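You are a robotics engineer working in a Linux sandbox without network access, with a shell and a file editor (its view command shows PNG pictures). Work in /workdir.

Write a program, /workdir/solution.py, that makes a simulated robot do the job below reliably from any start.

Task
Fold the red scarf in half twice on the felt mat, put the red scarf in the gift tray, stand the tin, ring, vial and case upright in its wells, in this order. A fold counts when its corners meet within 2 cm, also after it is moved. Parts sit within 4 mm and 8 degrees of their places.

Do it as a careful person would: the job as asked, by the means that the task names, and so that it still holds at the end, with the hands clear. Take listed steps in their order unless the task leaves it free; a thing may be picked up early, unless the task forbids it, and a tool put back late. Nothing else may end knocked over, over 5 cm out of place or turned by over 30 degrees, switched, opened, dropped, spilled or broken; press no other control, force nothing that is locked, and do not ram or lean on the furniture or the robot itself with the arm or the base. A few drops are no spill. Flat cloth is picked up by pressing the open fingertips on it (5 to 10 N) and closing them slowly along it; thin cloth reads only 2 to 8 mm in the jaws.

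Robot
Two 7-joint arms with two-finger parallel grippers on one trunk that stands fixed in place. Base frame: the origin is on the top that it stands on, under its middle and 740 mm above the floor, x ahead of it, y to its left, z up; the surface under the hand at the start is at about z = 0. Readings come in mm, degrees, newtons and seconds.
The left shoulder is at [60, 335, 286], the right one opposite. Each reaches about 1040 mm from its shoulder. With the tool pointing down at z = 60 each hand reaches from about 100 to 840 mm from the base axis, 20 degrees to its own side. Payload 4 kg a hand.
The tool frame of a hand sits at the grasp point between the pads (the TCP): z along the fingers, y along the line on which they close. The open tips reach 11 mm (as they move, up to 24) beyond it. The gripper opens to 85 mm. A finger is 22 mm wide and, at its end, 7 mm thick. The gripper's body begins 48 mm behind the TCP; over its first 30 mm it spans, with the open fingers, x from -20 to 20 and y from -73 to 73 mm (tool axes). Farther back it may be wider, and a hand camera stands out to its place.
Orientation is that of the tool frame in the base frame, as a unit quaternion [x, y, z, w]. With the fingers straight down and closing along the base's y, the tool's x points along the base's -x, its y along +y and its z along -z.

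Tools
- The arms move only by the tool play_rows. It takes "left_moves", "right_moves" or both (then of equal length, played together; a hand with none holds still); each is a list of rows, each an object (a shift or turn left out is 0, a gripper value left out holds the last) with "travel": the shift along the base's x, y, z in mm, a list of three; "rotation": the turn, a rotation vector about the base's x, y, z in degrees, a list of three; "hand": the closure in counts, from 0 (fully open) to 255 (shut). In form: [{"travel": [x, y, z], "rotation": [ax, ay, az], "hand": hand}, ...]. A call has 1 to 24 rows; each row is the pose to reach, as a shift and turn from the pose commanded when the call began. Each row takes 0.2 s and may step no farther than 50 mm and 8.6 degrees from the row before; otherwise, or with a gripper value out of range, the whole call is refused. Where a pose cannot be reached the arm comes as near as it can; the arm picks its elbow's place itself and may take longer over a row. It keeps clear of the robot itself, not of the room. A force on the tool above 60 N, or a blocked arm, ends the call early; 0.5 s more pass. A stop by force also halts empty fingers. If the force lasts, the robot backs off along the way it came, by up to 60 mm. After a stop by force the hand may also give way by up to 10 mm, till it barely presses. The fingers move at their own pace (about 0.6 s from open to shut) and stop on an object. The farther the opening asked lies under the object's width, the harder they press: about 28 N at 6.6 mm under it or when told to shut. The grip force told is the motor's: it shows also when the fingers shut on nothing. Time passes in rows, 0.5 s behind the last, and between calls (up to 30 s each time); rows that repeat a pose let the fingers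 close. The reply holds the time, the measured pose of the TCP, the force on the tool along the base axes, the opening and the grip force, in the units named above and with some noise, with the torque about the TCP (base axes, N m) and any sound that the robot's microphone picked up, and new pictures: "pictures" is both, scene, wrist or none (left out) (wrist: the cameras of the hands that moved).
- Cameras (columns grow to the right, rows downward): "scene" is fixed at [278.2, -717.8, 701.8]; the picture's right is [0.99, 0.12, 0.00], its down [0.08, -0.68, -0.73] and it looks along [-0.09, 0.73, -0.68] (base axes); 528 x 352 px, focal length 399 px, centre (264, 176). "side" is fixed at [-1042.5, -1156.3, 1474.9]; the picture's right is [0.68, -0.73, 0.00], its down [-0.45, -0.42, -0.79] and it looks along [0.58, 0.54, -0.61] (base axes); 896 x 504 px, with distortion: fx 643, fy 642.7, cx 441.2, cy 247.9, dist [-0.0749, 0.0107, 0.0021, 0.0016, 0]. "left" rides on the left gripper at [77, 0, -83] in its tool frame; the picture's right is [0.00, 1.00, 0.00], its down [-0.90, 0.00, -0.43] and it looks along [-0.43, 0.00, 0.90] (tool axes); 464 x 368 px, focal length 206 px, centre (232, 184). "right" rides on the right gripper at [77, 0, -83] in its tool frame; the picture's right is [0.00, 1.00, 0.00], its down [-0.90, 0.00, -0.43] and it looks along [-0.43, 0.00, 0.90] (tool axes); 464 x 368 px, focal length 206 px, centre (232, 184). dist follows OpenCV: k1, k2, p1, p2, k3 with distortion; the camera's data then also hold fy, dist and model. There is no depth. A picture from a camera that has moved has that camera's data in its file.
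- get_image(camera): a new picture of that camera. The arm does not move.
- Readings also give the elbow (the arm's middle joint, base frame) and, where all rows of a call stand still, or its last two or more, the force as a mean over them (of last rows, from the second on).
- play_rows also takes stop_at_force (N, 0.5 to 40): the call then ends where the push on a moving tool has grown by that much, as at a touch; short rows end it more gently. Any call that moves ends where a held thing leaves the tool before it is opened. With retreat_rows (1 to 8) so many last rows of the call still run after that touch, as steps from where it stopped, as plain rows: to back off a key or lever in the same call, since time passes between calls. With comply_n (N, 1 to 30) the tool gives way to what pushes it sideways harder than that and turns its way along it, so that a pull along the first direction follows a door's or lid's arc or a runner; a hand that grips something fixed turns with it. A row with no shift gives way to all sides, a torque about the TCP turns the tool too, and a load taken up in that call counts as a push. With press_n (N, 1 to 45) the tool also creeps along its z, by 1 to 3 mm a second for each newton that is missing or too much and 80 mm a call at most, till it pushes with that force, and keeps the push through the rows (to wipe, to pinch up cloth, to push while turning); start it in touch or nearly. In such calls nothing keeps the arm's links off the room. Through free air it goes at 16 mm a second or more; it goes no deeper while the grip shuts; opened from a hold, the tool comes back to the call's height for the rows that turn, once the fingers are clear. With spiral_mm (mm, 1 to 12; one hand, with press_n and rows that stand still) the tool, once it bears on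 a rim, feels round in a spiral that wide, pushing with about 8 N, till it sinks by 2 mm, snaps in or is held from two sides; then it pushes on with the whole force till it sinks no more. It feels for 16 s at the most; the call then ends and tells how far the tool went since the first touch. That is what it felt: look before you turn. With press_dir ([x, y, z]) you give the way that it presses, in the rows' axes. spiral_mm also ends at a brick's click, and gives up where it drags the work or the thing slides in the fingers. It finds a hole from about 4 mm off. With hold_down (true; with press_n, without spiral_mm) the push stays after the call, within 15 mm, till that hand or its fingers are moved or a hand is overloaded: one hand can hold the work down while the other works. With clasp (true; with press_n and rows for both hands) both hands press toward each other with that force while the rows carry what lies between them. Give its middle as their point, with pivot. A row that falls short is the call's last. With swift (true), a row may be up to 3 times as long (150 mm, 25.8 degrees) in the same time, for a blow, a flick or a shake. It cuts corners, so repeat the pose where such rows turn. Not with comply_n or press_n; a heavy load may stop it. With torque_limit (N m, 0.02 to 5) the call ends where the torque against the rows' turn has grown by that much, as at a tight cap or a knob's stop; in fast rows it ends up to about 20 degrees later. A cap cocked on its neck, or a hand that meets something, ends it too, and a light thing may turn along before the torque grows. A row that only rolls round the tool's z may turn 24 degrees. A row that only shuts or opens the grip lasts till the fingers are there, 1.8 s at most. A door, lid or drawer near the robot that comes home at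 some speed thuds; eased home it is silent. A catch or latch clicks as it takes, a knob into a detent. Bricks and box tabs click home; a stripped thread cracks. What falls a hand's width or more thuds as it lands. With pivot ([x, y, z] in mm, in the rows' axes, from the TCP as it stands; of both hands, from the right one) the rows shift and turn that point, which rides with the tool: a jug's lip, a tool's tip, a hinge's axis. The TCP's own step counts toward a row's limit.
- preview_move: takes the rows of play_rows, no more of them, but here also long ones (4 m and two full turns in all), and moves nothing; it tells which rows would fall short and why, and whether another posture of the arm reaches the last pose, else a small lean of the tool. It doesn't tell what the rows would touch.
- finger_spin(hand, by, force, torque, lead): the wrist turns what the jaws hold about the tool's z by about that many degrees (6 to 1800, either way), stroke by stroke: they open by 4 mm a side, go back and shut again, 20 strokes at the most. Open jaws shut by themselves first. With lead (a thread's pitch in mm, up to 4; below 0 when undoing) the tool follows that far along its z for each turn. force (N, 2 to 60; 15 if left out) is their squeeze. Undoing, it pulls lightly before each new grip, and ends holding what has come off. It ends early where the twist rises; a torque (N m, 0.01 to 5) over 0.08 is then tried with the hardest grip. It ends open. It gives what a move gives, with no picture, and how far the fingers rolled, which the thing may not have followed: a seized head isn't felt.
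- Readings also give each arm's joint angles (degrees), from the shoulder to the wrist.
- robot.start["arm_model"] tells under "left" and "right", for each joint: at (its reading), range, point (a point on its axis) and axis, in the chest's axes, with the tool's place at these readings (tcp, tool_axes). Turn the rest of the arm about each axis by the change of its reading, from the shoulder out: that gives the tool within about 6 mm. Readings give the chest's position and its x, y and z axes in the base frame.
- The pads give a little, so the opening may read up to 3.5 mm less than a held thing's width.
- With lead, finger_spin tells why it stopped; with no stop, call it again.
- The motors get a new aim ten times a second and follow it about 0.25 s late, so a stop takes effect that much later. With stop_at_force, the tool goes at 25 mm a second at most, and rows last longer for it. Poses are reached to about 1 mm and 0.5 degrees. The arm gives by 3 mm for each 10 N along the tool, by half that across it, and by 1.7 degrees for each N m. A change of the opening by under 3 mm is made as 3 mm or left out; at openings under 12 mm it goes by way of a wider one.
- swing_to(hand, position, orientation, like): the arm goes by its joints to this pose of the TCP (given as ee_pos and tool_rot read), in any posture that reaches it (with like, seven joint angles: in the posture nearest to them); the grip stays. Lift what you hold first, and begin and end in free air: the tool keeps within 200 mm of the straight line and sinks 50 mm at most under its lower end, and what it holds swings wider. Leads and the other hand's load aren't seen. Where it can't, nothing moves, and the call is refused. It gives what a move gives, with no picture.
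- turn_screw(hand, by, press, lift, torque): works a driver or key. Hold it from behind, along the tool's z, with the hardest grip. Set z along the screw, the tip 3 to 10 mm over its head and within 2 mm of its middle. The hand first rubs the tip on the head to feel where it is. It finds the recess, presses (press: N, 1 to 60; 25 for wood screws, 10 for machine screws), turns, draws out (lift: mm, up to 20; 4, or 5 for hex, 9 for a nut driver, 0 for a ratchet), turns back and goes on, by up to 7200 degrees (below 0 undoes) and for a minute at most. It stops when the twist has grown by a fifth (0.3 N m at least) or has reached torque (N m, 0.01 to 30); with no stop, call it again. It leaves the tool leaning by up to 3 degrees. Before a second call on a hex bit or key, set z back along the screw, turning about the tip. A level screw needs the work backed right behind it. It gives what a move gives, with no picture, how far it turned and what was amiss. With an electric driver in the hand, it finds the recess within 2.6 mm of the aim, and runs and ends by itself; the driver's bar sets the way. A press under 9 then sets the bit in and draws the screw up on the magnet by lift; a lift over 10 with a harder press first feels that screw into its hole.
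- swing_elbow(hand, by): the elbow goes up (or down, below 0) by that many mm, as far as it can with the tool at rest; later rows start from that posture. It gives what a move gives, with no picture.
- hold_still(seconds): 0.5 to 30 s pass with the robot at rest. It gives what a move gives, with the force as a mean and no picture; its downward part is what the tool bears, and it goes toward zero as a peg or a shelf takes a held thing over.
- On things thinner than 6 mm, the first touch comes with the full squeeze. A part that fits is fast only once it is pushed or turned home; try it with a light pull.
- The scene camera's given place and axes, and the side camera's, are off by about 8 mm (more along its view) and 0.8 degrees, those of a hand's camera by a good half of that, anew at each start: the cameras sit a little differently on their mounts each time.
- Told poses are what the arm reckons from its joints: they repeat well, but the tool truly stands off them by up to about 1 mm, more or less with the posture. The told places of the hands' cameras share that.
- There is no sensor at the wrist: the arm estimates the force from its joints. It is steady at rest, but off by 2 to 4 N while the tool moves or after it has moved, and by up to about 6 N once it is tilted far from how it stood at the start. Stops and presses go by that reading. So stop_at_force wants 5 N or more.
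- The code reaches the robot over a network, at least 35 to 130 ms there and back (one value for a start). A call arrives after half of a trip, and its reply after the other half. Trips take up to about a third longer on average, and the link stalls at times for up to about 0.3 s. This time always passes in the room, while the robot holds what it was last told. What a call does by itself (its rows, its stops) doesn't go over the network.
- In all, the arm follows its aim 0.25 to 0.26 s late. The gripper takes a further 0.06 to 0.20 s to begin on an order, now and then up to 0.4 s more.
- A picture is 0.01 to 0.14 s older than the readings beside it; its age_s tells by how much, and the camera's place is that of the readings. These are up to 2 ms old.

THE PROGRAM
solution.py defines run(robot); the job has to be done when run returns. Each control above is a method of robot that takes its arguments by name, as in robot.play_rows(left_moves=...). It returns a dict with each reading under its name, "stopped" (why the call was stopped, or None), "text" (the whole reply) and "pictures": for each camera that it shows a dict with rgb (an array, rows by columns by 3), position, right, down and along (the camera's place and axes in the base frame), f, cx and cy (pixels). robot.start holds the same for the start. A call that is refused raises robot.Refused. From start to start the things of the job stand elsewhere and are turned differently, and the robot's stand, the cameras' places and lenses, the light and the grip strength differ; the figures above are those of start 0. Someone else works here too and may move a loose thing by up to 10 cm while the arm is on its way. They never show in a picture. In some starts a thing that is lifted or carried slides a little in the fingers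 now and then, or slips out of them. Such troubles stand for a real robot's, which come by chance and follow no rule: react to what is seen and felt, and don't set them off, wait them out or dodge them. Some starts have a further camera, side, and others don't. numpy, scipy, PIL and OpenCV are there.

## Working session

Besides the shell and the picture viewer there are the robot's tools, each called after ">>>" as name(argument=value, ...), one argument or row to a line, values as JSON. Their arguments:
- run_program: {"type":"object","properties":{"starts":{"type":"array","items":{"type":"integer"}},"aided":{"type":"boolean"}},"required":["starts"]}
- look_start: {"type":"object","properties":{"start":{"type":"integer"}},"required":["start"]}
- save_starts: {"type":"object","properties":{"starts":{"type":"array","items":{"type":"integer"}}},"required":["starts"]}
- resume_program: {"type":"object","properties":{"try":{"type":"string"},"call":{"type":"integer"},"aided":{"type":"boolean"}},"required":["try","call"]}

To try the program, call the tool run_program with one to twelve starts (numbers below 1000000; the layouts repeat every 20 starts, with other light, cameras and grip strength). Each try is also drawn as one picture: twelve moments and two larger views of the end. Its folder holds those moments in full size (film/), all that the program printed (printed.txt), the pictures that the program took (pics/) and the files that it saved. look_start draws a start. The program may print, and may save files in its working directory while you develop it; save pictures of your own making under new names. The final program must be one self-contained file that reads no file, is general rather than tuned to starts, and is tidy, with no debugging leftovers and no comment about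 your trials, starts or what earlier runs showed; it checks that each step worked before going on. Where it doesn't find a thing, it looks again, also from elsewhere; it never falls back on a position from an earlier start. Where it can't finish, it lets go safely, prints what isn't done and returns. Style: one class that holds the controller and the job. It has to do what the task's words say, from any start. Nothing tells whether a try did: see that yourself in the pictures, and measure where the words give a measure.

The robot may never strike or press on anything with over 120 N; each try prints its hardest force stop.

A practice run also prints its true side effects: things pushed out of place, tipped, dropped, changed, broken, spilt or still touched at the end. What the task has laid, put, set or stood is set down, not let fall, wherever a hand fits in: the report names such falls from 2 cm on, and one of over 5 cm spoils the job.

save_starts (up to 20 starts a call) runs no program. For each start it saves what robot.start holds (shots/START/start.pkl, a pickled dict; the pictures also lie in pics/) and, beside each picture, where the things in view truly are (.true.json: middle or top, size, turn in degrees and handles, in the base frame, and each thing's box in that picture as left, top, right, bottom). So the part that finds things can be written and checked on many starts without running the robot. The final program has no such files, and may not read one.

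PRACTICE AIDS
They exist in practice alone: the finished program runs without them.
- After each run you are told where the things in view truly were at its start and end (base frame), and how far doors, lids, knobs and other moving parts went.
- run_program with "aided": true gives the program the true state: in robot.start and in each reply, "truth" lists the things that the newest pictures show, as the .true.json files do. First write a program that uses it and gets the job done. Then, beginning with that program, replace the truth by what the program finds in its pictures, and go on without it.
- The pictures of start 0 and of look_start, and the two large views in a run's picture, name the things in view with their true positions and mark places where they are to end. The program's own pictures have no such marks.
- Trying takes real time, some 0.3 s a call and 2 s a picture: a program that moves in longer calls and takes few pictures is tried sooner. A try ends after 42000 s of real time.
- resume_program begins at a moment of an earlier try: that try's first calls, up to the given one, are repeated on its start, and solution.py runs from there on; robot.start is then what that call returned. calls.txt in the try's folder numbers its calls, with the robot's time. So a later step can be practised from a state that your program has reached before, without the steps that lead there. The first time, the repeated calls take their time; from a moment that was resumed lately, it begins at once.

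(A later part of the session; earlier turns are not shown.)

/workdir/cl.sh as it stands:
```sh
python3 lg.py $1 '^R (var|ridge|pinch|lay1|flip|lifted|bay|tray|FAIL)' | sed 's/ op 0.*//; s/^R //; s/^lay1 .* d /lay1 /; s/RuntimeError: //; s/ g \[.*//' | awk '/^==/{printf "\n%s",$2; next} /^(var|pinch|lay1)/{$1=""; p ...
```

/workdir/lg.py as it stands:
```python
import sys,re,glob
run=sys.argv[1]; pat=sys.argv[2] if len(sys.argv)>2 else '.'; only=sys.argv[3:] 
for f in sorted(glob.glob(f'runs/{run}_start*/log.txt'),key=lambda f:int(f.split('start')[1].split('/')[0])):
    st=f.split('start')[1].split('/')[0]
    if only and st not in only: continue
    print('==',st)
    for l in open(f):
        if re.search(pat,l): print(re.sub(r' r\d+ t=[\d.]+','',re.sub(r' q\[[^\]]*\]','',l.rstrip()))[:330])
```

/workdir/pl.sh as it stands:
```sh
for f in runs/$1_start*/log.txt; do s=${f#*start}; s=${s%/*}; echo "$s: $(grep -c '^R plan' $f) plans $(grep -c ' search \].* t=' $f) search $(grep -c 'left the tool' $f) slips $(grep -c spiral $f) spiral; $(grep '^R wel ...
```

>>> run_program(
  starts=[41,42,44,46,49,51,52,54,55,56,58,59],
  aided=true,
)

```text
start 41: the program ran to its end; ended at 315 s after 169 calls; force stops 0; side effects: gift case broken; picture: runs/109_start41/film.png
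truly, at the start (base frame, mm): red scarf middle [400.0, 353.0, 3.0], its own corners [[220.0, 533.0, 3.0], [220.0, 173.0, 3.0], [580.0, 173.0, 3.0], [580.0, 533.0, 3.0]], 100% lying open; felt mat top [460.0, 373.0, 3.0], turned 90.0 degrees; gift tray top [292.0, -37.0, 4.0], turned 90.0 degrees; hair pin tin middle [217.0, -318.0, 13.0], turned 50.0 degrees; wooden scarf ring middle [302.0, -301.0, 13.0], turned -33.0 degrees; glitter vial middle [503.0, -315.0, 21.0], turned 85.0 degrees; brooch case middle [396.0, -309.0, 15.0], turned -169.0 degrees; small wicker basket middle [566.0, -109.0, 20.0], turned -74.0 degrees; gift tray middle [292.0, -77.0, 15.0], turned -90.0 degrees; bare hair stick middle [232.0, -446.0, 22.0], turned -90.0 degrees; bare hair stick middle [232.0, -484.0, 22.0], turned -90.0 degrees; stick rest middle [210.0, -485.0, 11.0], turned -90.0 degrees; bare hair stick middle [232.0, -522.0, 22.0], turned -90.0 degrees; hair stick pattern card middle [619.0, -645.0, 133.0], turned -90.0 degrees
truly, at the end (base frame, mm): red scarf middle [289.0, -43.0, 12.0], its own corners [[325.0, -77.0, 9.0], [328.0, -69.0, 4.0], [325.0, -72.0, 4.0], [313.0, -86.0, 10.0]], 20% lying open; felt mat top [460.0, 373.0, 3.0], turned 90.0 degrees; gift tray top [291.0, -37.0, 4.0], turned 90.0 degrees; hair pin tin middle [364.0, -185.0, 21.0], turned 34.0 degrees; wooden scarf ring middle [307.0, -185.0, 21.0], turned -93.0 degrees; glitter vial middle [264.0, -184.0, 29.0], turned -6.0 degrees; brooch case middle [213.0, -186.0, 23.0], turned 91.0 degrees; gift tray middle [291.0, -77.0, 15.0], turned -90.0 degrees; bare hair stick middle [232.0, -446.0, 22.0], turned -90.0 degrees; small wicker basket middle [566.0, -109.0, 20.0], turned -74.0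 degrees; bare hair stick middle [232.0, -484.0, 22.0], turned -90.0 degrees; stick rest middle [210.0, -485.0, 11.0], turned -90.0 degrees; folded teal t-shirt middle [345.0, 768.0, 31.0], turned -89.0 degrees; bare hair stick middle [232.0, -522.0, 22.0], turned -90.0 degrees; folded teal t-shirt middle [355.0, 772.0, 10.0], turned -91.0 degrees
The scarf lies folded in the tray and the four parts stand in their wells.

start 42: the program ran to its end; ended at 630 s after 369 calls; force stops 0; side effects: gift case broken; picture: runs/109_start42/film.png
truly, at the start (base frame, mm): red scarf middle [400.0, 153.0, 3.0], its own corners [[220.0, 333.0, 3.0], [220.0, -27.0, 3.0], [580.0, -27.0, 3.0], [580.0, 333.0, 3.0]], 100% lying open; felt mat top [460.0, 173.0, 3.0], turned 90.0 degrees; gift tray top [292.0, -238.0, 4.0], turned 90.0 degrees; hair pin tin middle [545.0, -533.0, 13.0], turned -57.0 degrees; wooden scarf ring middle [162.0, -542.0, 13.0], turned -142.0 degrees; glitter vial middle [369.0, -502.0, 21.0], turned 82.0 degrees; brooch case middle [301.0, -531.0, 15.0], turned -171.0 degrees; bare hair stick middle [232.0, -647.0, 22.0], turned -90.0 degrees; bare hair stick middle [232.0, -685.0, 22.0], turned -90.0 degrees; bare hair stick middle [232.0, -723.0, 22.0], turned -90.0 degrees; stick rest middle [210.0, -685.0, 11.0], turned -90.0 degrees; small wicker basket middle [531.0, -291.0, 20.0], turned -88.0 degrees; hair stick pattern card middle [619.0, -845.0, 133.0], turned -90.0 degrees; pearl bead middle [260.0, -830.0, 11.0], turned -90.0 degrees; pearl bead middle [210.0, -830.0, 11.0], turned -90.0 degrees; spacer bead middle [160.0, -830.0, 8.0], turned -90.0 degrees
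truly, at the end (base frame, mm): red scarf middle [282.0, -240.0, 10.0], its own corners [[326.0, -275.0, 7.0], [322.0, -271.0, 5.0], [323.0, -267.0, 6.0], [316.0, -276.0, 5.0]], 21% lying open; felt mat top [460.0, 173.0, 3.0], turned 90.0 degrees; gift tray top [292.0, -237.0, 4.0], turned 90.0 degrees; hair pin tin middle [368.0, -384.0, 21.0], turned -147.0 degrees; wooden scarf ring middle [309.0, -385.0, 21.0], turned -77.0 degrees; glitter vial middle [266.0, -384.0, 29.0], turned -8.0 degrees; brooch case middle [302.0, -533.0, 15.0], turned -162.0 degrees; bare hair stick middle [232.0, -647.0, 22.0], turned -90.0 degrees; bare hair stick middle [232.0, -685.0, 22.0], turned -90.0 degrees; stick rest middle [210.0, -685.0, 11.0], turned -90.0 degrees; bare hair stick middle [232.0, -723.0, 22.0], turned -90.0 degrees; gift tray middle [293.0, -277.0, 15.0], turned -90.0 degrees; pearl bead middle [260.0, -830.0, 11.0], turned -90.0 degrees; pearl bead middle [210.0, -830.0, 11.0], turned -90.0 degrees; spacer bead middle [160.0, -830.0, 8.0], turned -90.0 degrees; small wicker basket middle [531.0, -291.0, 20.0], turned -88.0 degrees
Stopped: the parts do not stay in their wells. Not done: case.

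start 44: the program ran to its end; ended at 210 s after 103 calls; force stops 0; side effects: none; picture: runs/109_start44/film.png
truly, at the start (base frame, mm): red scarf middle [400.0, 53.0, 3.0], its own corners [[220.0, 233.0, 3.0], [220.0, -127.0, 3.0], [580.0, -127.0, 3.0], [580.0, 233.0, 3.0]], 100% lying open; felt mat top [460.0, 73.0, 3.0], turned 90.0 degrees; gift tray top [292.0, -338.0, 4.0], turned 90.0 degrees; hair pin tin middle [565.0, -610.0, 13.0], turned 148.0 degrees; wooden scarf ring middle [143.0, -638.0, 13.0], turned 179.0 degrees; glitter vial middle [202.0, -559.0, 21.0], turned -104.0 degrees; brooch case middle [487.0, -625.0, 15.0], turned 161.0 degrees; bare hair stick middle [232.0, -747.0, 22.0], turned -90.0 degrees; small wicker basket middle [498.0, -391.0, 20.0], turned -91.0 degrees; bare hair stick middle [232.0, -785.0, 22.0], turned -90.0 degrees; gift tray middle [292.0, -378.0, 15.0], turned -90.0 degrees; stick rest middle [210.0, -785.0, 11.0], turned -90.0 degrees; bare hair stick middle [232.0, -823.0, 22.0], turned -90.0 degrees; hair stick pattern card middle [619.0, -945.0, 133.0], turned -90.0 degrees; pearl bead middle [260.0, -930.0, 11.0], turned -90.0 degrees
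truly, at the end (base frame, mm): red scarf middle [349.0, 21.0, 13.0], its own corners [[370.0, 11.0, 32.0], [388.0, 12.0, 3.0], [370.0, -6.0, 17.0], [358.0, -8.0, 24.0]], 14% lying open; felt mat top [460.0, 73.0, 3.0], turned 90.0 degrees; gift tray top [292.0, -338.0, 4.0], turned 90.0 degrees; hair pin tin middle [565.0, -610.0, 13.0], turned 148.0 degrees; wooden scarf ring middle [143.0, -638.0, 13.0], turned 179.0 degrees; glitter vial middle [202.0, -559.0, 21.0], turned -104.0 degrees; brooch case middle [487.0, -625.0, 15.0], turned 161.0 degrees; folded teal t-shirt middle [345.0, 468.0, 31.0], turned -89.0 degrees; folded teal t-shirt middle [355.0, 472.0, 10.0], turned -91.0 degrees; gift tray middle [292.0, -378.0, 15.0], turned -90.0 degrees; small wicker basket middle [498.0, -391.0, 20.0], turned -91.0 degrees
Stopped: the fingers do not get all layers of the scarf. Not done: scarf in the tray, tin, ring, vial, case.

start 46: the program ran to its end; ended at 315 s after 167 calls; force stops 0; side effects: none; picture: runs/109_start46/film.png
truly, at the start (base frame, mm): red scarf middle [400.0, -47.0, 3.0], its own corners [[220.0, 133.0, 3.0], [220.0, -227.0, 3.0], [580.0, -227.0, 3.0], [580.0, 133.0, 3.0]], 100% lying open; felt mat top [460.0, -27.0, 3.0], turned 90.0 degrees; gift tray top [292.0, -437.0, 4.0], turned 90.0 degrees; hair pin tin middle [270.0, -767.0, 13.0], turned 86.0 degrees; wooden scarf ring middle [413.0, -722.0, 13.0], turned 141.0 degrees; glitter vial middle [91.0, -730.0, 21.0], turned -140.0 degrees; brooch case middle [123.0, -661.0, 15.0], turned 90.0 degrees; bare hair stick middle [232.0, -846.0, 22.0], turned -90.0 degrees; bare hair stick middle [232.0, -884.0, 22.0], turned -90.0 degrees; stick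 rest middle [210.0, -885.0, 11.0], turned -90.0 degrees; bare hair stick middle [232.0, -922.0, 22.0], turned -90.0 degrees; spacer bead middle [160.0, -1030.0, 8.0], turned -90.0 degrees; pearl bead middle [210.0, -1030.0, 11.0], turned -90.0 degrees; pearl bead middle [260.0, -1030.0, 11.0], turned -90.0 degrees; bead tray middle [210.0, -1130.0, 5.0], turned -90.0 degrees; gift tray middle [292.0, -477.0, 15.0], turned -90.0 degrees
truly, at the end (base frame, mm): red scarf middle [296.0, -428.0, 12.0], its own corners [[267.0, -476.0, 8.0], [255.0, -457.0, 4.0], [259.0, -462.0, 7.0], [259.0, -468.0, 5.0]], 21% lying open; felt mat top [460.0, -27.0, 3.0], turned 90.0 degrees; gift tray top [292.0, -439.0, 4.0], turned 90.0 degrees; hair pin tin middle [366.0, -585.0, 21.0], turned -11.0 degrees; wooden scarf ring middle [309.0, -585.0, 21.0], turned 50.0 degrees; glitter vial middle [265.0, -586.0, 29.0], turned -50.0 degrees; brooch case middle [216.0, -587.0, 23.0], turned -179.0 degrees; gift tray middle [292.0, -479.0, 15.0], turned -90.0 degrees; small wicker basket middle [496.0, -487.0, 20.0], turned -90.0 degrees; folded teal t-shirt middle [345.0, 368.0, 31.0], turned -89.0 degrees; bare hair stick middle [232.0, -846.0, 22.0], turned -90.0 degrees; folded teal t-shirt middle [355.0, 372.0, 10.0], turned -91.0 degrees; bare hair stick middle [232.0, -884.0, 22.0], turned -90.0 degrees; stick rest middle [210.0, -885.0, 11.0], turned -90.0 degrees; bare hair stick middle [232.0, -922.0, 22.0], turned -90.0 degrees
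The scarf lies folded in the tray and the four parts stand in their wells.

start 49: the program ran to its end; ended at 313 s after 166 calls; force stops 0; side effects: none; picture: runs/109_start49/film.png
truly, at the start (base frame, mm): red scarf middle [350.0, -97.0, 3.0], its own corners [[170.0, 83.0, 3.0], [170.0, -277.0, 3.0], [530.0, -277.0, 3.0], [530.0, 83.0, 3.0]], 100% lying open; felt mat top [410.0, -77.0, 3.0], turned 90.0 degrees; gift tray top [242.0, -487.0, 4.0], turned 90.0 degrees; hair pin tin middle [11.0, -748.0, 13.0], turned 102.0 degrees; wooden scarf ring middle [230.0, -786.0, 13.0], turned 177.0 degrees; glitter vial middle [86.0, -677.0, 21.0], turned -39.0 degrees; brooch case middle [464.0, -746.0, 15.0], turned -91.0 degrees; small wicker basket middle [462.0, -536.0, 20.0], turned -96.0 degrees; gift tray middle [242.0, -527.0, 15.0], turned -90.0 degrees
truly, at the end (base frame, mm): red scarf middle [252.0, -487.0, 14.0], its own corners [[213.0, -523.0, 4.0], [272.0, -524.0, 4.0], [214.0, -518.0, 4.0], [211.0, -517.0, 4.0]], 21% lying open; felt mat top [410.0, -77.0, 3.0], turned 90.0 degrees; gift tray top [242.0, -489.0, 4.0], turned 90.0 degrees; hair pin tin middle [317.0, -635.0, 21.0], turned -169.0 degrees; wooden scarf ring middle [259.0, -635.0, 21.0], turned 87.0 degrees; glitter vial middle [214.0, -636.0, 29.0], turned 52.0 degrees; brooch case middle [165.0, -637.0, 23.0], turned -180.0 degrees; gift tray middle [242.0, -529.0, 15.0], turned -90.0 degrees; small wicker basket middle [462.0, -536.0, 20.0], turned -96.0 degrees; folded teal t-shirt middle [295.0, 318.0, 31.0], turned -89.0 degrees; bare hair stick middle [182.0, -896.0, 22.0], turned -90.0 degrees; folded teal t-shirt middle [305.0, 322.0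, 10.0], turned -91.0 degrees; bare hair stick middle [182.0, -934.0, 22.0], turned -90.0 degrees; stick rest middle [160.0, -935.0, 11.0], turned -90.0 degrees; bare hair stick middle [182.0, -972.0, 22.0], turned -90.0 degrees; teal t-shirt middle [598.0, 402.0, 40.0], its own corners (two of the hem, then the upper outer ends) [[519.0, 397.0, 9.0], [591.0, 406.0, 9.0], [647.0, 304.0, 9.0], [543.0, 479.0, 9.0]], the middle of its top edge [682.0, 380.0, 13.0], 20% lying open
The scarf lies folded in the tray and the four parts stand in their wells.

start 51: the program ran to its end; ended at 377 s after 211 calls; force stops 0; side effects: none; picture: runs/109_start51/film.png
truly, at the start (base frame, mm): red scarf middle [400.0, 53.0, 3.0], its own corners [[220.0, 233.0, 3.0], [220.0, -127.0, 3.0], [580.0, -127.0, 3.0], [580.0, 233.0, 3.0]], 100% lying open; felt mat top [460.0, 73.0, 3.0], turned 90.0 degrees; gift tray top [292.0, -337.0, 4.0], turned 90.0 degrees; hair pin tin middle [389.0, -616.0, 13.0], turned -72.0 degrees; wooden scarf ring middle [167.0, -580.0, 13.0], turned 93.0 degrees; glitter vial middle [100.0, -637.0, 21.0], turned 35.0 degrees; brooch case middle [513.0, -626.0, 15.0], turned 39.0 degrees; bare hair stick middle [232.0, -822.0, 22.0], turned -90.0 degrees; bare hair stick middle [232.0, -784.0, 22.0], turned -90.0 degrees; bare hair stick middle [232.0, -746.0, 22.0], turned -90.0 degrees; stick rest middle [210.0, -785.0, 11.0], turned -90.0 degrees; spacer bead middle [160.0, -930.0, 8.0], turned -90.0 degrees; pearl bead middle [210.0, -930.0, 11.0], turned -90.0 degrees; pearl bead middle [260.0, -930.0, 11.0], turned -90.0 degrees; bead tray middle [210.0, -1030.0, 5.0], turned -90.0 degrees
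truly, at the end (base frame, mm): red scarf middle [287.0, -348.0, 14.0], its own corners [[273.0, -379.0, 17.0], [308.0, -369.0, 4.0], [260.0, -363.0, 12.0], [265.0, -374.0, 14.0]], 17% lying open; felt mat top [460.0, 73.0, 3.0], turned 90.0 degrees; gift tray top [293.0, -339.0, 4.0], turned 90.0 degrees; hair pin tin middle [367.0, -485.0, 21.0], turned -163.0 degrees; wooden scarf ring middle [311.0, -485.0, 21.0], turned -165.0 degrees; glitter vial middle [266.0, -485.0, 29.0], turned 125.0 degrees; brooch case middle [217.0, -485.0, 23.0], turned 90.0 degrees; gift tray middle [293.0, -379.0, 15.0], turned -90.0 degrees; small wicker basket middle [522.0, -391.0, 20.0], turned -99.0 degrees; bare hair stick middle [232.0, -746.0, 22.0], turned -90.0 degrees; folded teal t-shirt middle [345.0, 468.0, 31.0], turned -89.0 degrees; bare hair stick middle [232.0, -784.0, 22.0], turned -90.0 degrees; folded teal t-shirt middle [355.0, 472.0, 10.0], turned -91.0 degrees; stick rest middle [210.0, -785.0, 11.0], turned -90.0 degrees; bare hair stick middle [232.0, -822.0, 22.0], turned -90.0 degrees
The scarf lies folded in the tray and the four parts stand in their wells.

start 52: the program ran to its end; ended at 168 s after 81 calls; force stops 0; side effects: none; picture: runs/109_start52/film.png
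truly, at the start (base frame, mm): red scarf middle [350.0, 3.0, 3.0], its own corners [[170.0, 183.0, 3.0], [170.0, -177.0, 3.0], [530.0, -177.0, 3.0], [530.0, 183.0, 3.0]], 100% lying open; felt mat top [410.0, 23.0, 3.0], turned 90.0 degrees; gift tray top [242.0, -388.0, 4.0], turned 90.0 degrees; hair pin tin middle [75.0, -614.0, 13.0], turned 163.0 degrees; wooden scarf ring middle [369.0, -690.0, 13.0], turned 30.0 degrees; glitter vial middle [468.0, -695.0, 21.0], turned -77.0 degrees; brooch case middle [290.0, -664.0, 15.0], turned -11.0 degrees; bare hair stick middle [182.0, -797.0, 22.0], turned -90.0 degrees; bare hair stick middle [182.0, -835.0, 22.0], turned -90.0 degrees; bare hair stick middle [182.0, -873.0, 22.0], turned -90.0 degrees; stick rest middle [160.0, -835.0, 11.0], turned -90.0 degrees; pearl bead middle [210.0, -980.0, 11.0], turned -90.0 degrees; pearl bead middle [160.0, -980.0, 11.0], turned -90.0 degrees; spacer bead middle [110.0, -980.0, 8.0], turned -90.0 degrees; bead tray middle [160.0, -1080.0, 5.0], turned -90.0 degrees; gift tray middle [242.0, -428.0, 15.0], turned -90.0 degrees
truly, at the end (base frame, mm): red scarf middle [209.0, -368.0, 15.0], its own corners [[201.0, -398.0, 17.0], [197.0, -394.0, 4.0], [201.0, -390.0, 8.0], [193.0, -392.0, 18.0]], 16% lying open; felt mat top [410.0, 23.0, 3.0], turned 90.0 degrees; gift tray top [242.0, -387.0, 4.0], turned 90.0 degrees; hair pin tin middle [75.0, -614.0, 13.0], turned 163.0 degrees; wooden scarf ring middle [369.0, -690.0, 13.0], turned 30.0 degrees; glitter vial middle [468.0, -695.0, 21.0], turned -77.0 degrees; brooch case middle [290.0, -664.0, 15.0], turned -11.0 degrees; gift tray middle [242.0, -427.0, 15.0], turned -90.0 degrees; small wicker basket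 middle [457.0, -438.0, 20.0], turned -92.0 degrees; folded teal t-shirt middle [295.0, 418.0, 31.0], turned -89.0 degrees; folded teal t-shirt middle [305.0, 422.0, 10.0], turned -91.0 degrees; teal t-shirt middle [598.0, 502.0, 40.0], its own corners (two of the hem, then the upper outer ends) [[519.0, 497.0, 9.0], [591.0, 506.0, 9.0], [647.0, 403.0, 9.0], [543.0, 579.0, 9.0]], the middle of its top edge [682.0, 479.0, 13.0], 20% lying open; wicker basket middle [595.0, 492.0, 45.0], turned -90.0 degrees
Stopped: the scarf does not lie inside the tray's bay. Not done: scarf in the tray, tin, ring, vial, case.

start 54: the program ran to its end; ended at 309 s after 166 calls; force stops 0; side effects: none; picture: runs/109_start54/film.png
truly, at the start (base frame, mm): red scarf middle [400.0, 53.0, 3.0], its own corners [[220.0, 233.0, 3.0], [220.0, -127.0, 3.0], [580.0, -127.0, 3.0], [580.0, 233.0, 3.0]], 100% lying open; felt mat top [460.0, 73.0, 3.0], turned 90.0 degrees; gift tray top [292.0, -337.0, 4.0], turned 90.0 degrees; hair pin tin middle [150.0, -597.0, 13.0], turned -50.0 degrees; wooden scarf ring middle [526.0, -609.0, 13.0], turned 136.0 degrees; glitter vial middle [460.0, -618.0, 21.0], turned 139.0 degrees; brooch case middle [389.0, -598.0, 15.0], turned -114.0 degrees; small wicker basket middle [496.0, -387.0, 20.0], turned -90.0 degrees; gift tray middle [292.0, -377.0, 15.0], turned -90.0 degrees; bare hair stick middle [232.0, -746.0, 22.0], turned -90.0 degrees; bare hair stick middle [232.0, -784.0, 22.0], turned -90.0 degrees; stick rest middle [210.0, -785.0, 11.0], turned -90.0 degrees; bare hair stick middle [232.0, -822.0, 22.0], turned -90.0 degrees
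truly, at the end (base frame, mm): red scarf middle [292.0, -335.0, 12.0], its own corners [[266.0, -366.0, 4.0], [269.0, -370.0, 4.0], [268.0, -361.0, 7.0], [269.0, -364.0, 6.0]], 20% lying open; felt mat top [460.0, 73.0, 3.0], turned 90.0 degrees; gift tray top [293.0, -338.0, 4.0], turned 90.0 degrees; hair pin tin middle [368.0, -484.0, 21.0], turned 40.0 degrees; wooden scarf ring middle [311.0, -484.0, 21.0], turned 46.0 degrees; glitter vial middle [267.0, -484.0, 29.0], turned 50.0 degrees; brooch case middle [217.0, -484.0, 23.0], turned -179.0 degrees; gift tray middle [293.0, -378.0, 15.0], turned -90.0 degrees; small wicker basket middle [496.0, -387.0, 20.0], turned -90.0 degrees; bare hair stick middle [232.0, -746.0, 22.0], turned -90.0 degrees; folded teal t-shirt middle [345.0, 468.0, 31.0], turned -89.0 degrees; bare hair stick middle [232.0, -784.0, 22.0], turned -90.0 degrees; folded teal t-shirt middle [355.0, 472.0, 10.0], turned -91.0 degrees; stick rest middle [210.0, -785.0, 11.0], turned -90.0 degrees; bare hair stick middle [232.0, -822.0, 22.0], turned -90.0 degrees
The scarf lies folded in the tray and the four parts stand in their wells.

start 55: the program ran to its end; ended at 332 s after 169 calls; force stops 0; side effects: none; picture: runs/109_start55/film.png
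truly, at the start (base frame, mm): red scarf middle [350.0, 3.0, 3.0], its own corners [[170.0, 183.0, 3.0], [170.0, -177.0, 3.0], [530.0, -177.0, 3.0], [530.0, 183.0, 3.0]], 100% lying open; felt mat top [410.0, 23.0, 3.0], turned 90.0 degrees; gift tray top [242.0, -387.0, 4.0], turned 90.0 degrees; hair pin tin middle [44.0, -629.0, 13.0], turned 74.0 degrees; wooden scarf ring middle [260.0, -647.0, 13.0], turned -21.0 degrees; glitter vial middle [366.0, -710.0, 21.0], turned 144.0 degrees; brooch case middle [429.0, -690.0, 15.0], turned -3.0 degrees; bare hair stick middle [182.0, -796.0, 22.0], turned -90.0 degrees; bare hair stick middle [182.0, -834.0, 22.0], turned -90.0 degrees; bare hair stick middle [182.0, -872.0, 22.0], turned -90.0 degrees; stick rest middle [160.0, -835.0, 11.0], turned -90.0 degrees; pearl bead middle [210.0, -980.0, 11.0], turned -90.0 degrees; pearl bead middle [160.0, -980.0, 11.0], turned -90.0 degrees; spacer bead middle [110.0, -980.0, 8.0], turned -90.0 degrees; bead tray middle [160.0, -1080.0, 5.0], turned -90.0 degrees; gift tray middle [242.0, -427.0, 15.0], turned -90.0 degrees
truly, at the end (base frame, mm): red scarf middle [245.0, -381.0, 13.0], its own corners [[220.0, -418.0, 5.0], [222.0, -419.0, 4.0], [214.0, -414.0, 4.0], [221.0, -419.0, 5.0]], 19% lying open; felt mat top [410.0, 23.0, 3.0], turned 90.0 degrees; gift tray top [247.0, -389.0, 4.0], turned 89.0 degrees; hair pin tin middle [319.0, -537.0, 21.0], turned 164.0 degrees; wooden scarf ring middle [261.0, -536.0, 21.0], turned -112.0 degrees; glitter vial middle [216.0, -536.0, 29.0], turned 82.0 degrees; brooch case middle [167.0, -534.0, 23.0], turned -92.0 degrees; gift tray middle [246.0, -429.0, 15.0], turned -91.0 degrees; small wicker basket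 middle [490.0, -452.0, 20.0], turned -93.0 degrees; bare hair stick middle [182.0, -796.0, 22.0], turned -90.0 degrees; folded teal t-shirt middle [295.0, 418.0, 31.0], turned -89.0 degrees; folded teal t-shirt middle [305.0, 422.0, 10.0], turned -91.0 degrees; bare hair stick middle [182.0, -834.0, 22.0], turned -90.0 degrees; stick rest middle [160.0, -835.0, 11.0], turned -90.0 degrees; bare hair stick middle [182.0, -872.0, 22.0], turned -90.0 degrees; teal t-shirt middle [598.0, 502.0, 40.0], its own corners (two of the hem, then the upper outer ends) [[519.0, 497.0, 9.0], [591.0, 506.0, 9.0], [647.0, 404.0, 9.0], [543.0, 579.0, 9.0]], the middle of its top edge [682.0, 480.0, 13.0], 20% lying open
The scarf lies folded in the tray and the four parts stand in their wells.

start 56: the program ran to its end; ended at 291 s after 165 calls; force stops 0; side effects: none; picture: runs/109_start56/film.png
truly, at the start (base frame, mm): red scarf middle [400.0, 303.0, 3.0], its own corners [[220.0, 483.0, 3.0], [220.0, 123.0, 3.0], [580.0, 123.0, 3.0], [580.0, 483.0, 3.0]], 100% lying open; felt mat top [460.0, 323.0, 3.0], turned 90.0 degrees; gift tray top [292.0, -87.0, 4.0], turned 90.0 degrees; hair pin tin middle [237.0, -346.0, 13.0], turned -85.0 degrees; wooden scarf ring middle [433.0, -378.0, 13.0], turned 1.0 degrees; glitter vial middle [605.0, -348.0, 21.0], turned -138.0 degrees; brooch case middle [329.0, -384.0, 15.0], turned 121.0 degrees; bare hair stick middle [232.0, -496.0, 22.0], turned -90.0 degrees; small wicker basket middle [496.0, -137.0, 20.0], turned -90.0 degrees; bare hair stick middle [232.0, -534.0, 22.0], turned -90.0 degrees; gift tray middle [292.0, -127.0, 15.0], turned -90.0 degrees; stick rest middle [210.0, -535.0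, 11.0], turned -90.0 degrees; bare hair stick middle [232.0, -572.0, 22.0], turned -90.0 degrees; hair stick pattern card middle [619.0, -695.0, 133.0], turned -90.0 degrees; pearl bead middle [260.0, -680.0, 11.0], turned -90.0 degrees; pearl bead middle [210.0, -680.0, 11.0], turned -90.0 degrees
truly, at the end (base frame, mm): red scarf middle [287.0, -96.0, 11.0], its own corners [[320.0, -121.0, 4.0], [319.0, -121.0, 4.0], [320.0, -121.0, 5.0], [319.0, -121.0, 4.0]], 21% lying open; felt mat top [460.0, 323.0, 3.0], turned 90.0 degrees; gift tray top [292.0, -87.0, 4.0], turned 90.0 degrees; hair pin tin middle [367.0, -234.0, 21.0], turned -55.0 degrees; wooden scarf ring middle [309.0, -234.0, 21.0], turned -89.0 degrees; glitter vial middle [266.0, -234.0, 29.0], turned 133.0 degrees; brooch case middle [216.0, -234.0, 23.0], turned -180.0 degrees; gift tray middle [293.0, -127.0, 15.0], turned -90.0 degrees; small wicker basket middle [496.0, -137.0, 20.0], turned -90.0 degrees; bare hair stick middle [232.0, -496.0, 22.0], turned -90.0 degrees; bare hair stick middle [232.0, -534.0, 22.0], turned -90.0 degrees; stick rest middle [210.0, -535.0, 11.0], turned -90.0 degrees; folded teal t-shirt middle [345.0, 718.0, 31.0], turned -89.0 degrees; bare hair stick middle [232.0, -572.0, 22.0], turned -90.0 degrees; folded teal t-shirt middle [355.0, 722.0, 10.0], turned -91.0 degrees
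The scarf lies folded in the tray and the four parts stand in their wells.

start 58: the program ran to its end; ended at 327 s after 181 calls; force stops 0; side effects: none; picture: runs/109_start58/film.png
truly, at the start (base frame, mm): red scarf middle [350.0, 353.0, 3.0], its own corners [[170.0, 533.0, 3.0], [170.0, 173.0, 3.0], [530.0, 173.0, 3.0], [530.0, 533.0, 3.0]], 100% lying open; felt mat top [410.0, 373.0, 3.0], turned 90.0 degrees; gift tray top [242.0, -37.0, 4.0], turned 90.0 degrees; hair pin tin middle [373.0, -303.0, 13.0], turned -97.0 degrees; wooden scarf ring middle [189.0, -349.0, 13.0], turned 143.0 degrees; glitter vial middle [449.0, -348.0, 21.0], turned 24.0 degrees; brooch case middle [179.0, -275.0, 15.0], turned -66.0 degrees; small wicker basket middle [482.0, -85.0, 20.0], turned -90.0 degrees; gift tray middle [242.0, -77.0, 15.0], turned -90.0 degrees; bare hair stick middle [182.0, -446.0, 22.0], turned -90.0 degrees; hair stick pattern card middle [569.0, -645.0, 133.0], turned -90.0 degrees; bare hair stick middle [182.0, -484.0, 22.0], turned -90.0 degrees
truly, at the end (base frame, mm): red scarf middle [235.0, -46.0, 14.0], its own corners [[291.0, -68.0, 39.0], [260.0, -79.0, 4.0], [261.0, -79.0, 4.0], [288.0, -61.0, 14.0]], 18% lying open; felt mat top [410.0, 373.0, 3.0], turned 90.0 degrees; gift tray top [243.0, -39.0, 4.0], turned 90.0 degrees; hair pin tin middle [316.0, -185.0, 21.0], turned 172.0 degrees; wooden scarf ring middle [260.0, -186.0, 21.0], turned 139.0 degrees; glitter vial middle [214.0, -186.0, 29.0], turned -67.0 degrees; brooch case middle [165.0, -186.0, 23.0], turned -90.0 degrees; gift tray middle [242.0, -79.0, 15.0], turned -90.0 degrees; small wicker basket middle [482.0, -85.0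, 20.0], turned -90.0 degrees; bare hair stick middle [182.0, -446.0, 22.0], turned -90.0 degrees; bare hair stick middle [182.0, -484.0, 22.0], turned -90.0 degrees; stick rest middle [160.0, -485.0, 11.0], turned -90.0 degrees; folded teal t-shirt middle [295.0, 768.0, 31.0], turned -89.0 degrees; bare hair stick middle [182.0, -522.0, 22.0], turned -90.0 degrees; folded teal t-shirt middle [305.0, 772.0, 10.0], turned -91.0 degrees
The scarf lies folded in the tray and the four parts stand in their wells.

start 59: the program ran to its end; ended at 478 s after 292 calls; force stops 0; side effects: none; picture: runs/109_start59/film.png
truly, at the start (base frame, mm): red scarf middle [350.0, 3.0, 3.0], its own corners [[170.0, 183.0, 3.0], [170.0, -177.0, 3.0], [530.0, -177.0, 3.0], [530.0, 183.0, 3.0]], 100% lying open; felt mat top [410.0, 23.0, 3.0], turned 90.0 degrees; gift tray top [242.0, -387.0, 4.0], turned 90.0 degrees; hair pin tin middle [191.0, -636.0, 13.0], turned 131.0 degrees; wooden scarf ring middle [418.0, -670.0, 13.0], turned 155.0 degrees; glitter vial middle [38.0, -625.0, 21.0], turned -22.0 degrees; brooch case middle [319.0, -651.0, 15.0], turned -34.0 degrees; small wicker basket middle [489.0, -452.0, 20.0], turned -83.0 degrees; gift tray middle [242.0, -427.0, 15.0], turned -90.0 degrees; bare hair stick middle [182.0, -796.0, 22.0], turned -90.0 degrees; bare hair stick middle [182.0, -834.0, 22.0], turned -90.0 degrees; stick rest middle [160.0, -835.0, 11.0], turned -90.0 degrees; bare hair stick middle [182.0, -872.0, 22.0], turned -90.0 degrees
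truly, at the end (base frame, mm): 
Stopped: the parts do not stay in their wells. Not done: ring, vial, case.
```

```bash
cd /workdir; sh cl.sh 109; sh pl.sh 109
```

```text
41 34.8 34.6; l5.4 r4.3 [1.6, 1.6]; [-9,6] [-1,7];
   flip [[-2,2],[1,15],[0,8],[-17,0]] z [4,3,4,4] max 23 top 28
   lifted 0 w2.3 [[0,-1],[6,6],[4,4],[-10,-10]] z [58,53,54,59] max 23 top 90 bay [-94,90,-94,77]
   tray [[2,-1],[5,7],[3,4],[-9,-10]] z [9,4,4,10] max 23 top 43
42 35.8 34.7; l7.7 r4.7 [1.6, 1.6]; [-1,3] [-5,2];
   flip [[0,2],[-3,7],[0,5],[-7,2]] z [5,3,4,4] max 8 top 27
   lifted 0 w2.4 [[0,1],[1,1],[2,3],[-4,-4]] z [62,55,56,55] max 9 top 87 bay [-110,76,-107,85]
   tray [[4,-3],[1,1],[2,5],[-6,-4]] z [7,5,6,5] max 12 top 34
   FAIL the parts do not stay in their wells
44 18.2 17.5; l6.3 r4.8 [1.7, 1.7]; [-7,6] [-1,6];
   flip [[0,7],[-1,8],[-1,1],[-17,-1]] z [4,3,4,4] max 19 top 29
   lifted 1 w2.6 [[-7,17],[40,-31],[-12,12],[-22,2]] z [62,3,60,60] max 90 top 92
   lifted 1 w2.3 [[-2,24],[43,-26],[-21,-5],[-19,7]] z [77,3,61,71] max 100 top 98
   lifted 1 w2.6 [[9,5],[9,3],[-4,-6],[-13,-1]] z [76,24,55,69] max 52 top 101
   tray [[-2,9],[16,10],[-2,-8],[-14,-10]] z [32,3,17,24] max 42 top 48
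   FAIL the fingers do not get all layers of the scarf
46 28.7 26.8; l7.6 r6.9 [1.6, 1.6]; [-13,3] [-12,4];
   flip [[0,13],[-22,5],[-15,-1],[-12,5]] z [5,3,4,4] max 23 top 32
   lifted 0 w3.1 [[10,10],[-8,-8],[-3,-4],[2,1]] z [62,57,57,58] max 26 top 88 bay [-100,96,-77,104]
   tray [[7,-10],[-5,10],[-1,4],[-1,-2]] z [8,4,7,5] max 24 top 39
49 22.9 22.1; l7.5 r3.7 [1.6, 1.6]; [-10,6] [-2,6];
   flip [[1,7],[-1,6],[0,0],[-8,3]] z [5,3,4,4] max 10 top 29
   lifted 0 w2.4 [[2,4],[5,0],[-2,0],[-5,-3]] z [54,49,51,52] max 11 top 90 bay [-101,107,-78,98]
   tray [[-15,-3],[44,-3],[-13,3],[-17,3]] z [4,4,4,4] max 61 top 49
51 28.3 28.2; l9.1 r5.5 [1.7, 1.7]; [-7,4] [-6,4];
   flip [[1,9],[-9,4],[-8,0],[-4,7]] z [5,3,4,4] max 13 top 29
   lifted 1 w2.4 [[-8,20],[41,-44],[-20,8],[-13,15]] z [60,3,54,58] max 99 top 87
   lifted 0 w2.4 [[-3,14],[27,-24],[-15,2],[-9,8]] z [61,6,55,58] max 73 top 85 bay [-118,94,-98,76]
   tray [[-4,-7],[32,3],[-16,8],[-12,-3]] z [17,4,12,14] max 49 top 50
52 29.9 33.6; l4.6 r7.2 [1.7, 1.7]; [-3,4] [-1,4];
   flip [[-3,1],[1,9],[1,5],[-7,3]] z [5,3,4,4] max 10 top 29
   lifted 1 w2.0 [[-13,11],[40,-33],[-10,13],[-16,8]] z [54,4,50,55] max 86 top 80
   lifted 0 w2.5 [[0,4],[5,-1],[-2,1],[-4,-4]] z [56,49,52,57] max 12 top 90 bay [-165,34,-72,112]
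   tray [[3,-4],[-1,0],[3,4],[-5,2]] z [17,4,8,18] max 15 top 58
   FAIL the scarf does not lie inside the tray's bay
54 26.1 27.1; l20.0 r5.0 [1.5, 1.5]; [-7,5] [0,5];
   flip [[1,5],[0,7],[-1,0],[-3,7]] z [5,3,4,4] max 7 top 24
   lifted 0 w2.4 [[0,1],[4,0],[-3,-2],[-1,0]] z [54,49,54,54] max 9 top 96 bay [-105,81,-84,99]
   tray [[-3,-1],[1,-4],[0,4],[1,2]] z [4,4,7,6] max 9 top 40
55 26.7 30.5; l6.8 r6.7 [1.7, 1.7]; [-10,8] [2,8];
   flip [[0,5],[0,9],[-3,0],[-4,12]] z [5,3,4,4] max 12 top 25
   lifted 0 w2.4 [[0,1],[4,1],[-4,-3],[0,1]] z [55,50,52,54] max 9 top 89 bay [-111,81,-73,107]
   tray [[0,0],[2,-2],[-4,4],[2,-1]] z [6,4,4,6] max 9 top 40
56 22.0 22.6; l5.8 r4.4 [1.6, 1.6]; [-6,3] [-3,3];
   flip [[0,2],[-3,4],[0,0],[-4,4]] z [5,3,4,4] max 6 top 27
   lifted 0 w2.8 [[1,1],[0,0],[0,0],[0,0]] z [50,48,50,50] max 2 top 93 bay [-105,79,-110,78]
   tray [[1,0],[-1,0],[0,0],[0,0]] z [4,4,5,4] max 2 top 39
58 32.3 32.0; l2.1 r7.2 l10.6 [1.6, 1.6]; [9,-2] [-11,-2];
   flip [[11,28],[-9,0],[-1,1],[-9,35]] z [3,3,4,4] max 35 top 45
   lifted 0 w2.0 [[11,11],[-11,-11],[-9,-9],[10,10]] z [79,47,49,66] max 45 top 79 bay [-82,81,-103,73]
   tray [[16,3],[-14,-7],[-14,-8],[12,11]] z [39,4,4,14] max 47 top 55
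59 31.2 27.9; l6.8 r6.5 [1.7, 1.7]; [-8,8] [2,8];
   flip [[1,7],[-3,8],[-7,-1],[-4,13]] z [5,3,4,4] max 14 top 26
   lifted 0 w3.1 [[12,11],[-3,-3],[-9,-9],[1,1]] z [102,57,57,74] max 54 top 102 bay [-112,85,-68,108]
   tray [[9,-19],[0,7],[-8,14],[0,-2]] z [38,4,4,17] max 50 top 43
   FAIL the parts do not stay in their wells
41: 4 plans 10 search 0 slips 0 spiral; [292.4,-184.9,-0.0] [290.7,-185.3,-0.3] tin+[-1,-1,0]t0 ring+[0,-1,0]t0 vial+[0,0,0]t0 case+[-1,-2,0]t0 
42: 14 plans 6 search 0 slips 0 spiral; [292.2,-384.6,-0.2] [294.2,-384.5,0.2] tin+[1,0,0]t0 ring+[0,-1,0]t0 vial+[0,0,0]t0 R FAIL RuntimeError: the parts do not stay in their wells
44: 0 plans 0 search 0 slips 0 spiral;   R FAIL RuntimeError: the fingers do not get all layers of the scarf
46: 4 plans 3 search 0 slips 0 spiral; [292.8,-584.1,-0.0] [293.1,-585.5,0.7] tin+[0,1,0]t0 ring+[0,1,0]t0 vial+[0,0,0]t0 case+[1,-1,0]t0 
49: 4 plans 3 search 0 slips 0 spiral; [242.4,-633.4,-0.1] [242.9,-635.0,0.8] tin+[1,1,0]t0 ring+[0,1,0]t0 vial+[0,0,0]t0 case+[0,-1,0]t0 
51: 7 plans 3 search 1 slips 0 spiral; [292.6,-483.9,-0.0] [294.1,-485.0,0.1] tin+[0,1,0]t0 ring+[2,1,0]t0 vial+[0,1,0]t0 case+[1,1,0]t0 
52: 0 plans 0 search 0 slips 0 spiral;   R FAIL RuntimeError: the scarf does not lie inside the tray's bay
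54: 4 plans 5 search 0 slips 0 spiral; [293.1,-483.8,-0.1] [295.2,-483.9,0.3] tin+[1,1,0]t0 ring+[2,1,0]t0 vial+[2,1,0]t0 case+[1,1,0]t0 
55: 4 plans 8 search 0 slips 0 spiral; [242.8,-534.3,-0.1] [245.1,-536.3,-0.8] tin+[1,0,0]t0 ring+[0,0,0]t0 vial+[-1,0,0]t0 case+[0,1,0]t0 
56: 4 plans 6 search 0 slips 0 spiral; [292.5,-234.3,0.0] [293.3,-234.1,0.6] tin+[0,0,0]t0 ring+[0,0,0]t0 vial+[0,0,0]t0 case+[0,0,0]t0 
58: 5 plans 6 search 0 slips 0 spiral; [241.4,-184.3,0.1] [241.5,-186.1,0.8] tin+[0,1,0]t0 ring+[2,0,0]t0 vial+[0,0,0]t0 case+[0,0,0]t0 
59: 14 plans 16 search 2 slips 0 spiral; [242.3,-534.4,-0.2] [242.3,-535.4,0.1] tin+[0,1,0]t0 ring-[160,-133,36]t0 R FAIL RuntimeError: the parts do not stay in their wells
```

```bash
cd /workdir; cat runs/109_start41/printed.txt; python3 lg.py 109 '.' 41 | awk '/R plan case/{p=1} p' | cut -c1-230 | head -40; python3 lg.py 109 '.' 42 | awk '/R plan case/{p=1} p' | cut -c1-230 | head -24
```

```text
The scarf lies folded in the tray and the four parts stand in their wells.
R plan case [397,-310] [280,180,9]
[145 approach ] r[302.7,-185.4,143.2] F[0,-1,0] w85.1 g0
[146 approach ] r[396.1,-307.5,141.8] F[2,-1,2] w60.5 g0
[147 approach ] r[395.8,-307.5,141.9] F[2,-1,2] w60.5 g0
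R approach case seen [-0.9,1.1,0.0] 1.0 true [-0.7,1.0,0.5] tilt 0
[148 approach ] r[395.9,-307.4,87.1] F[2,0,2] w60.5 g0
[149 approach ] r[395.8,-307.4,87.6] F[2,0,2] w60.5 g0
R approach case seen [0.1,-0.0,0.0] 1.0 true [0.2,-0.0,0.5] tilt 0
[150 pick ] r[394.9,-307.0,83.5] F[1,1,1] w60.5 g0
[151 pick ] r[396.0,-306.8,32.1] F[0,0,2] w60.5 g0
[152 pick ] r[395.9,-306.8,32.7] F[0,0,2] w40.0 g24 case[397,-308,15]y-168t0 heard: crack
[153 pick ] r[396.0,-307.3,76.7] F[0,-2,1] w40.0 g25 case[397,-309,58]y-168t0
[154 in_hand ] r[395.8,-307.3,76.4] F[0,-2,1] w40.0 g25
R in_hand case seen [0.0,0.0,-1.4] 0.44 true [0.7,0.4,-0.2] tilt 0
[155 carry ] r[395.5,-307.4,95.1] F[0,0,0] w40.0 g25 case[396,-309,77]y-168t0
[156 carry ] r[218.0,-185.0,94.4] F[1,-2,0] w40.0 g25 case[217,-185,76]y90t0
[157 seat ] r[217.6,-185.2,68.0] F[2,0,1] w40.0 g25 case[217,-185,50]y90t0
[158 in_hand ] r[217.6,-185.2,68.4] F[2,0,1] w40.0 g24
R in_hand case seen [0.0,0.0,-2.0] 0.42 true [1.5,0.1,-0.2] tilt 0
[159 seat ] r[217.5,-185.5,54.3] F[1,-1,1] w40.0 g25 case[217,-185,36]y91t0
[160 seat ] r[217.8,-185.0,49.0] F[2,-1,2] w40.0 g25 S[[325,-76,9],[328,-69,4],[326,-72,4],[314,-86,10]] top43 op0.2 case[217,-185,31]y91t0 stopped in row 5 (right hand): the force on the tool changed by as much as was asked; the 
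[161 seat ] r[213.9,-186.4,40.9] F[3,-1,2] w40.0 g25 S[[325,-77,9],[328,-69,4],[325,-72,4],[313,-86,10]] top42 op0.2 tin[364,-185,21]y34t0 ring[307,-185,21]y-93t0 vial[264,-184,29]y-6t0 case[213,-186,23]y91t0 tray[291,-77,15]y-90t
[162 seat ] r[214.3,-185.5,41.0] F[2,-2,0] w49.2 g0
[163 seat ] r[213.8,-185.3,77.7] F[2,1,0] w49.2 g0
[164 study_wells ] r[213.6,-185.6,129.8] F[1,-2,0] w49.2 g0
[165 study_wells ] r[303.4,-184.7,129.9] F[-1,-2,2] w85.1 g0
[166 study_wells ] r[303.2,-184.8,130.1] F[0,-2,2] w85.1 g0
[167 study_wells ] r[302.6,-185.1,130.0] F[0,-1,1] w85.1 g0
[168 study_wells ] r[302.6,-185.2,130.0] F[0,-1,1] w85.1 g0
R seated tin seen [-0.4,0.1,0.5] 0.98 true [-0.7,0.7,0.5] tilt 0
R seated ring seen [0.2,-0.2,0.3] 0.95 true [-0.2,0.4,0.0] tilt 0
R seated vial seen [0.9,0.4,0.9] 0.98 true [0.8,1.2,0.0] tilt 0
R seated case seen [-1.1,-2.1,-0.8] 0.96 true [-0.7,-1.1,0.5] tilt 0
R wells [290.7,-185.3,-0.3] tin+[-1,-1,0]t0 ring+[0,-1,0]t0 vial+[0,0,0]t0 case+[-1,-2,0]t0
[169 work ] r[302.4,-184.7,220.0] F[2,-1,1] w85.1 g0
R plan case [302,-531] [99,180,18]
[145 approach ] r[303.0,-384.1,144.0] F[-1,1,-1] w85.2 g0
[146 approach ] r[303.3,-535.0,142.6] F[0,-1,-1] w60.4 g0
[147 approach ] r[303.2,-535.0,142.6] F[0,-1,-1] w60.4 g0
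R approach case seen [-0.9,-1.0,0.0] 0.97 true [-1.3,0.2,0.5] tilt 0
[148 approach ] r[301.8,-536.2,88.6] F[-1,-1,-1] w60.4 g0
[149 approach ] r[301.7,-536.2,88.6] F[-1,-1,-1] w60.4 g0
R approach case seen [-0.1,-0.1,0.0] 0.92 true [-0.4,1.2,0.5] tilt 0
[150 pick ] r[302.2,-536.5,84.6] F[-1,-1,-1] w60.4 g0
[151 pick ] r[301.8,-535.5,32.8] F[-2,0,-1] w60.4 g0
[152 pick ] r[301.9,-535.8,33.4] F[-2,0,0] w40.0 g34 heard: crack
[153 pick ] r[301.9,-535.5,77.8] F[0,-1,-2] w40.0 g28 case[301,-531,59]y-171t0
[154 in_hand ] r[301.8,-535.4,77.5] F[0,-1,-2] w40.0 g27
R in_hand case seen [0.0,0.0,-5.5] 0.39 true [-0.3,0.8,0.4] tilt 0
[155 set_down ] r[301.8,-535.7,33.3] F[-3,0,-1] w40.0 g28 case[301,-532,15]y-171t0 stopped in row 13 (right hand): the force on the tool changed by as much as was asked; the commanded pose now lies on the row's line, as far along 
[156 set_down ] r[301.8,-535.7,33.2] F[-2,0,-2] w47.2 g0 case[301,-531,15]y-171t0
[157 set_down ] r[301.7,-535.5,63.5] F[0,-2,-2] w47.2 g0
[158 pick ] r[301.7,-535.5,63.3] F[0,-2,-2] w60.0 g0
[159 study_wells ] r[301.5,-536.0,130.5] F[-1,-1,-2] w60.0 g0
[160 study_wells ] r[304.4,-384.5,129.5] F[-1,0,0] w85.2 g0
[161 study_wells ] r[304.3,-384.5,129.4] F[-1,-1,0] w85.2 g0
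[162 study_wells ] r[304.1,-384.1,129.9] F[0,0,0] w85.2 g0
[163 study_wells ] r[304.0,-384.2,129.8] F[0,0,0] w85.2 g0
R seated tin seen [0.3,0.1,0.3] 1.0 true [-0.0,0.4,0.5] tilt 0
```

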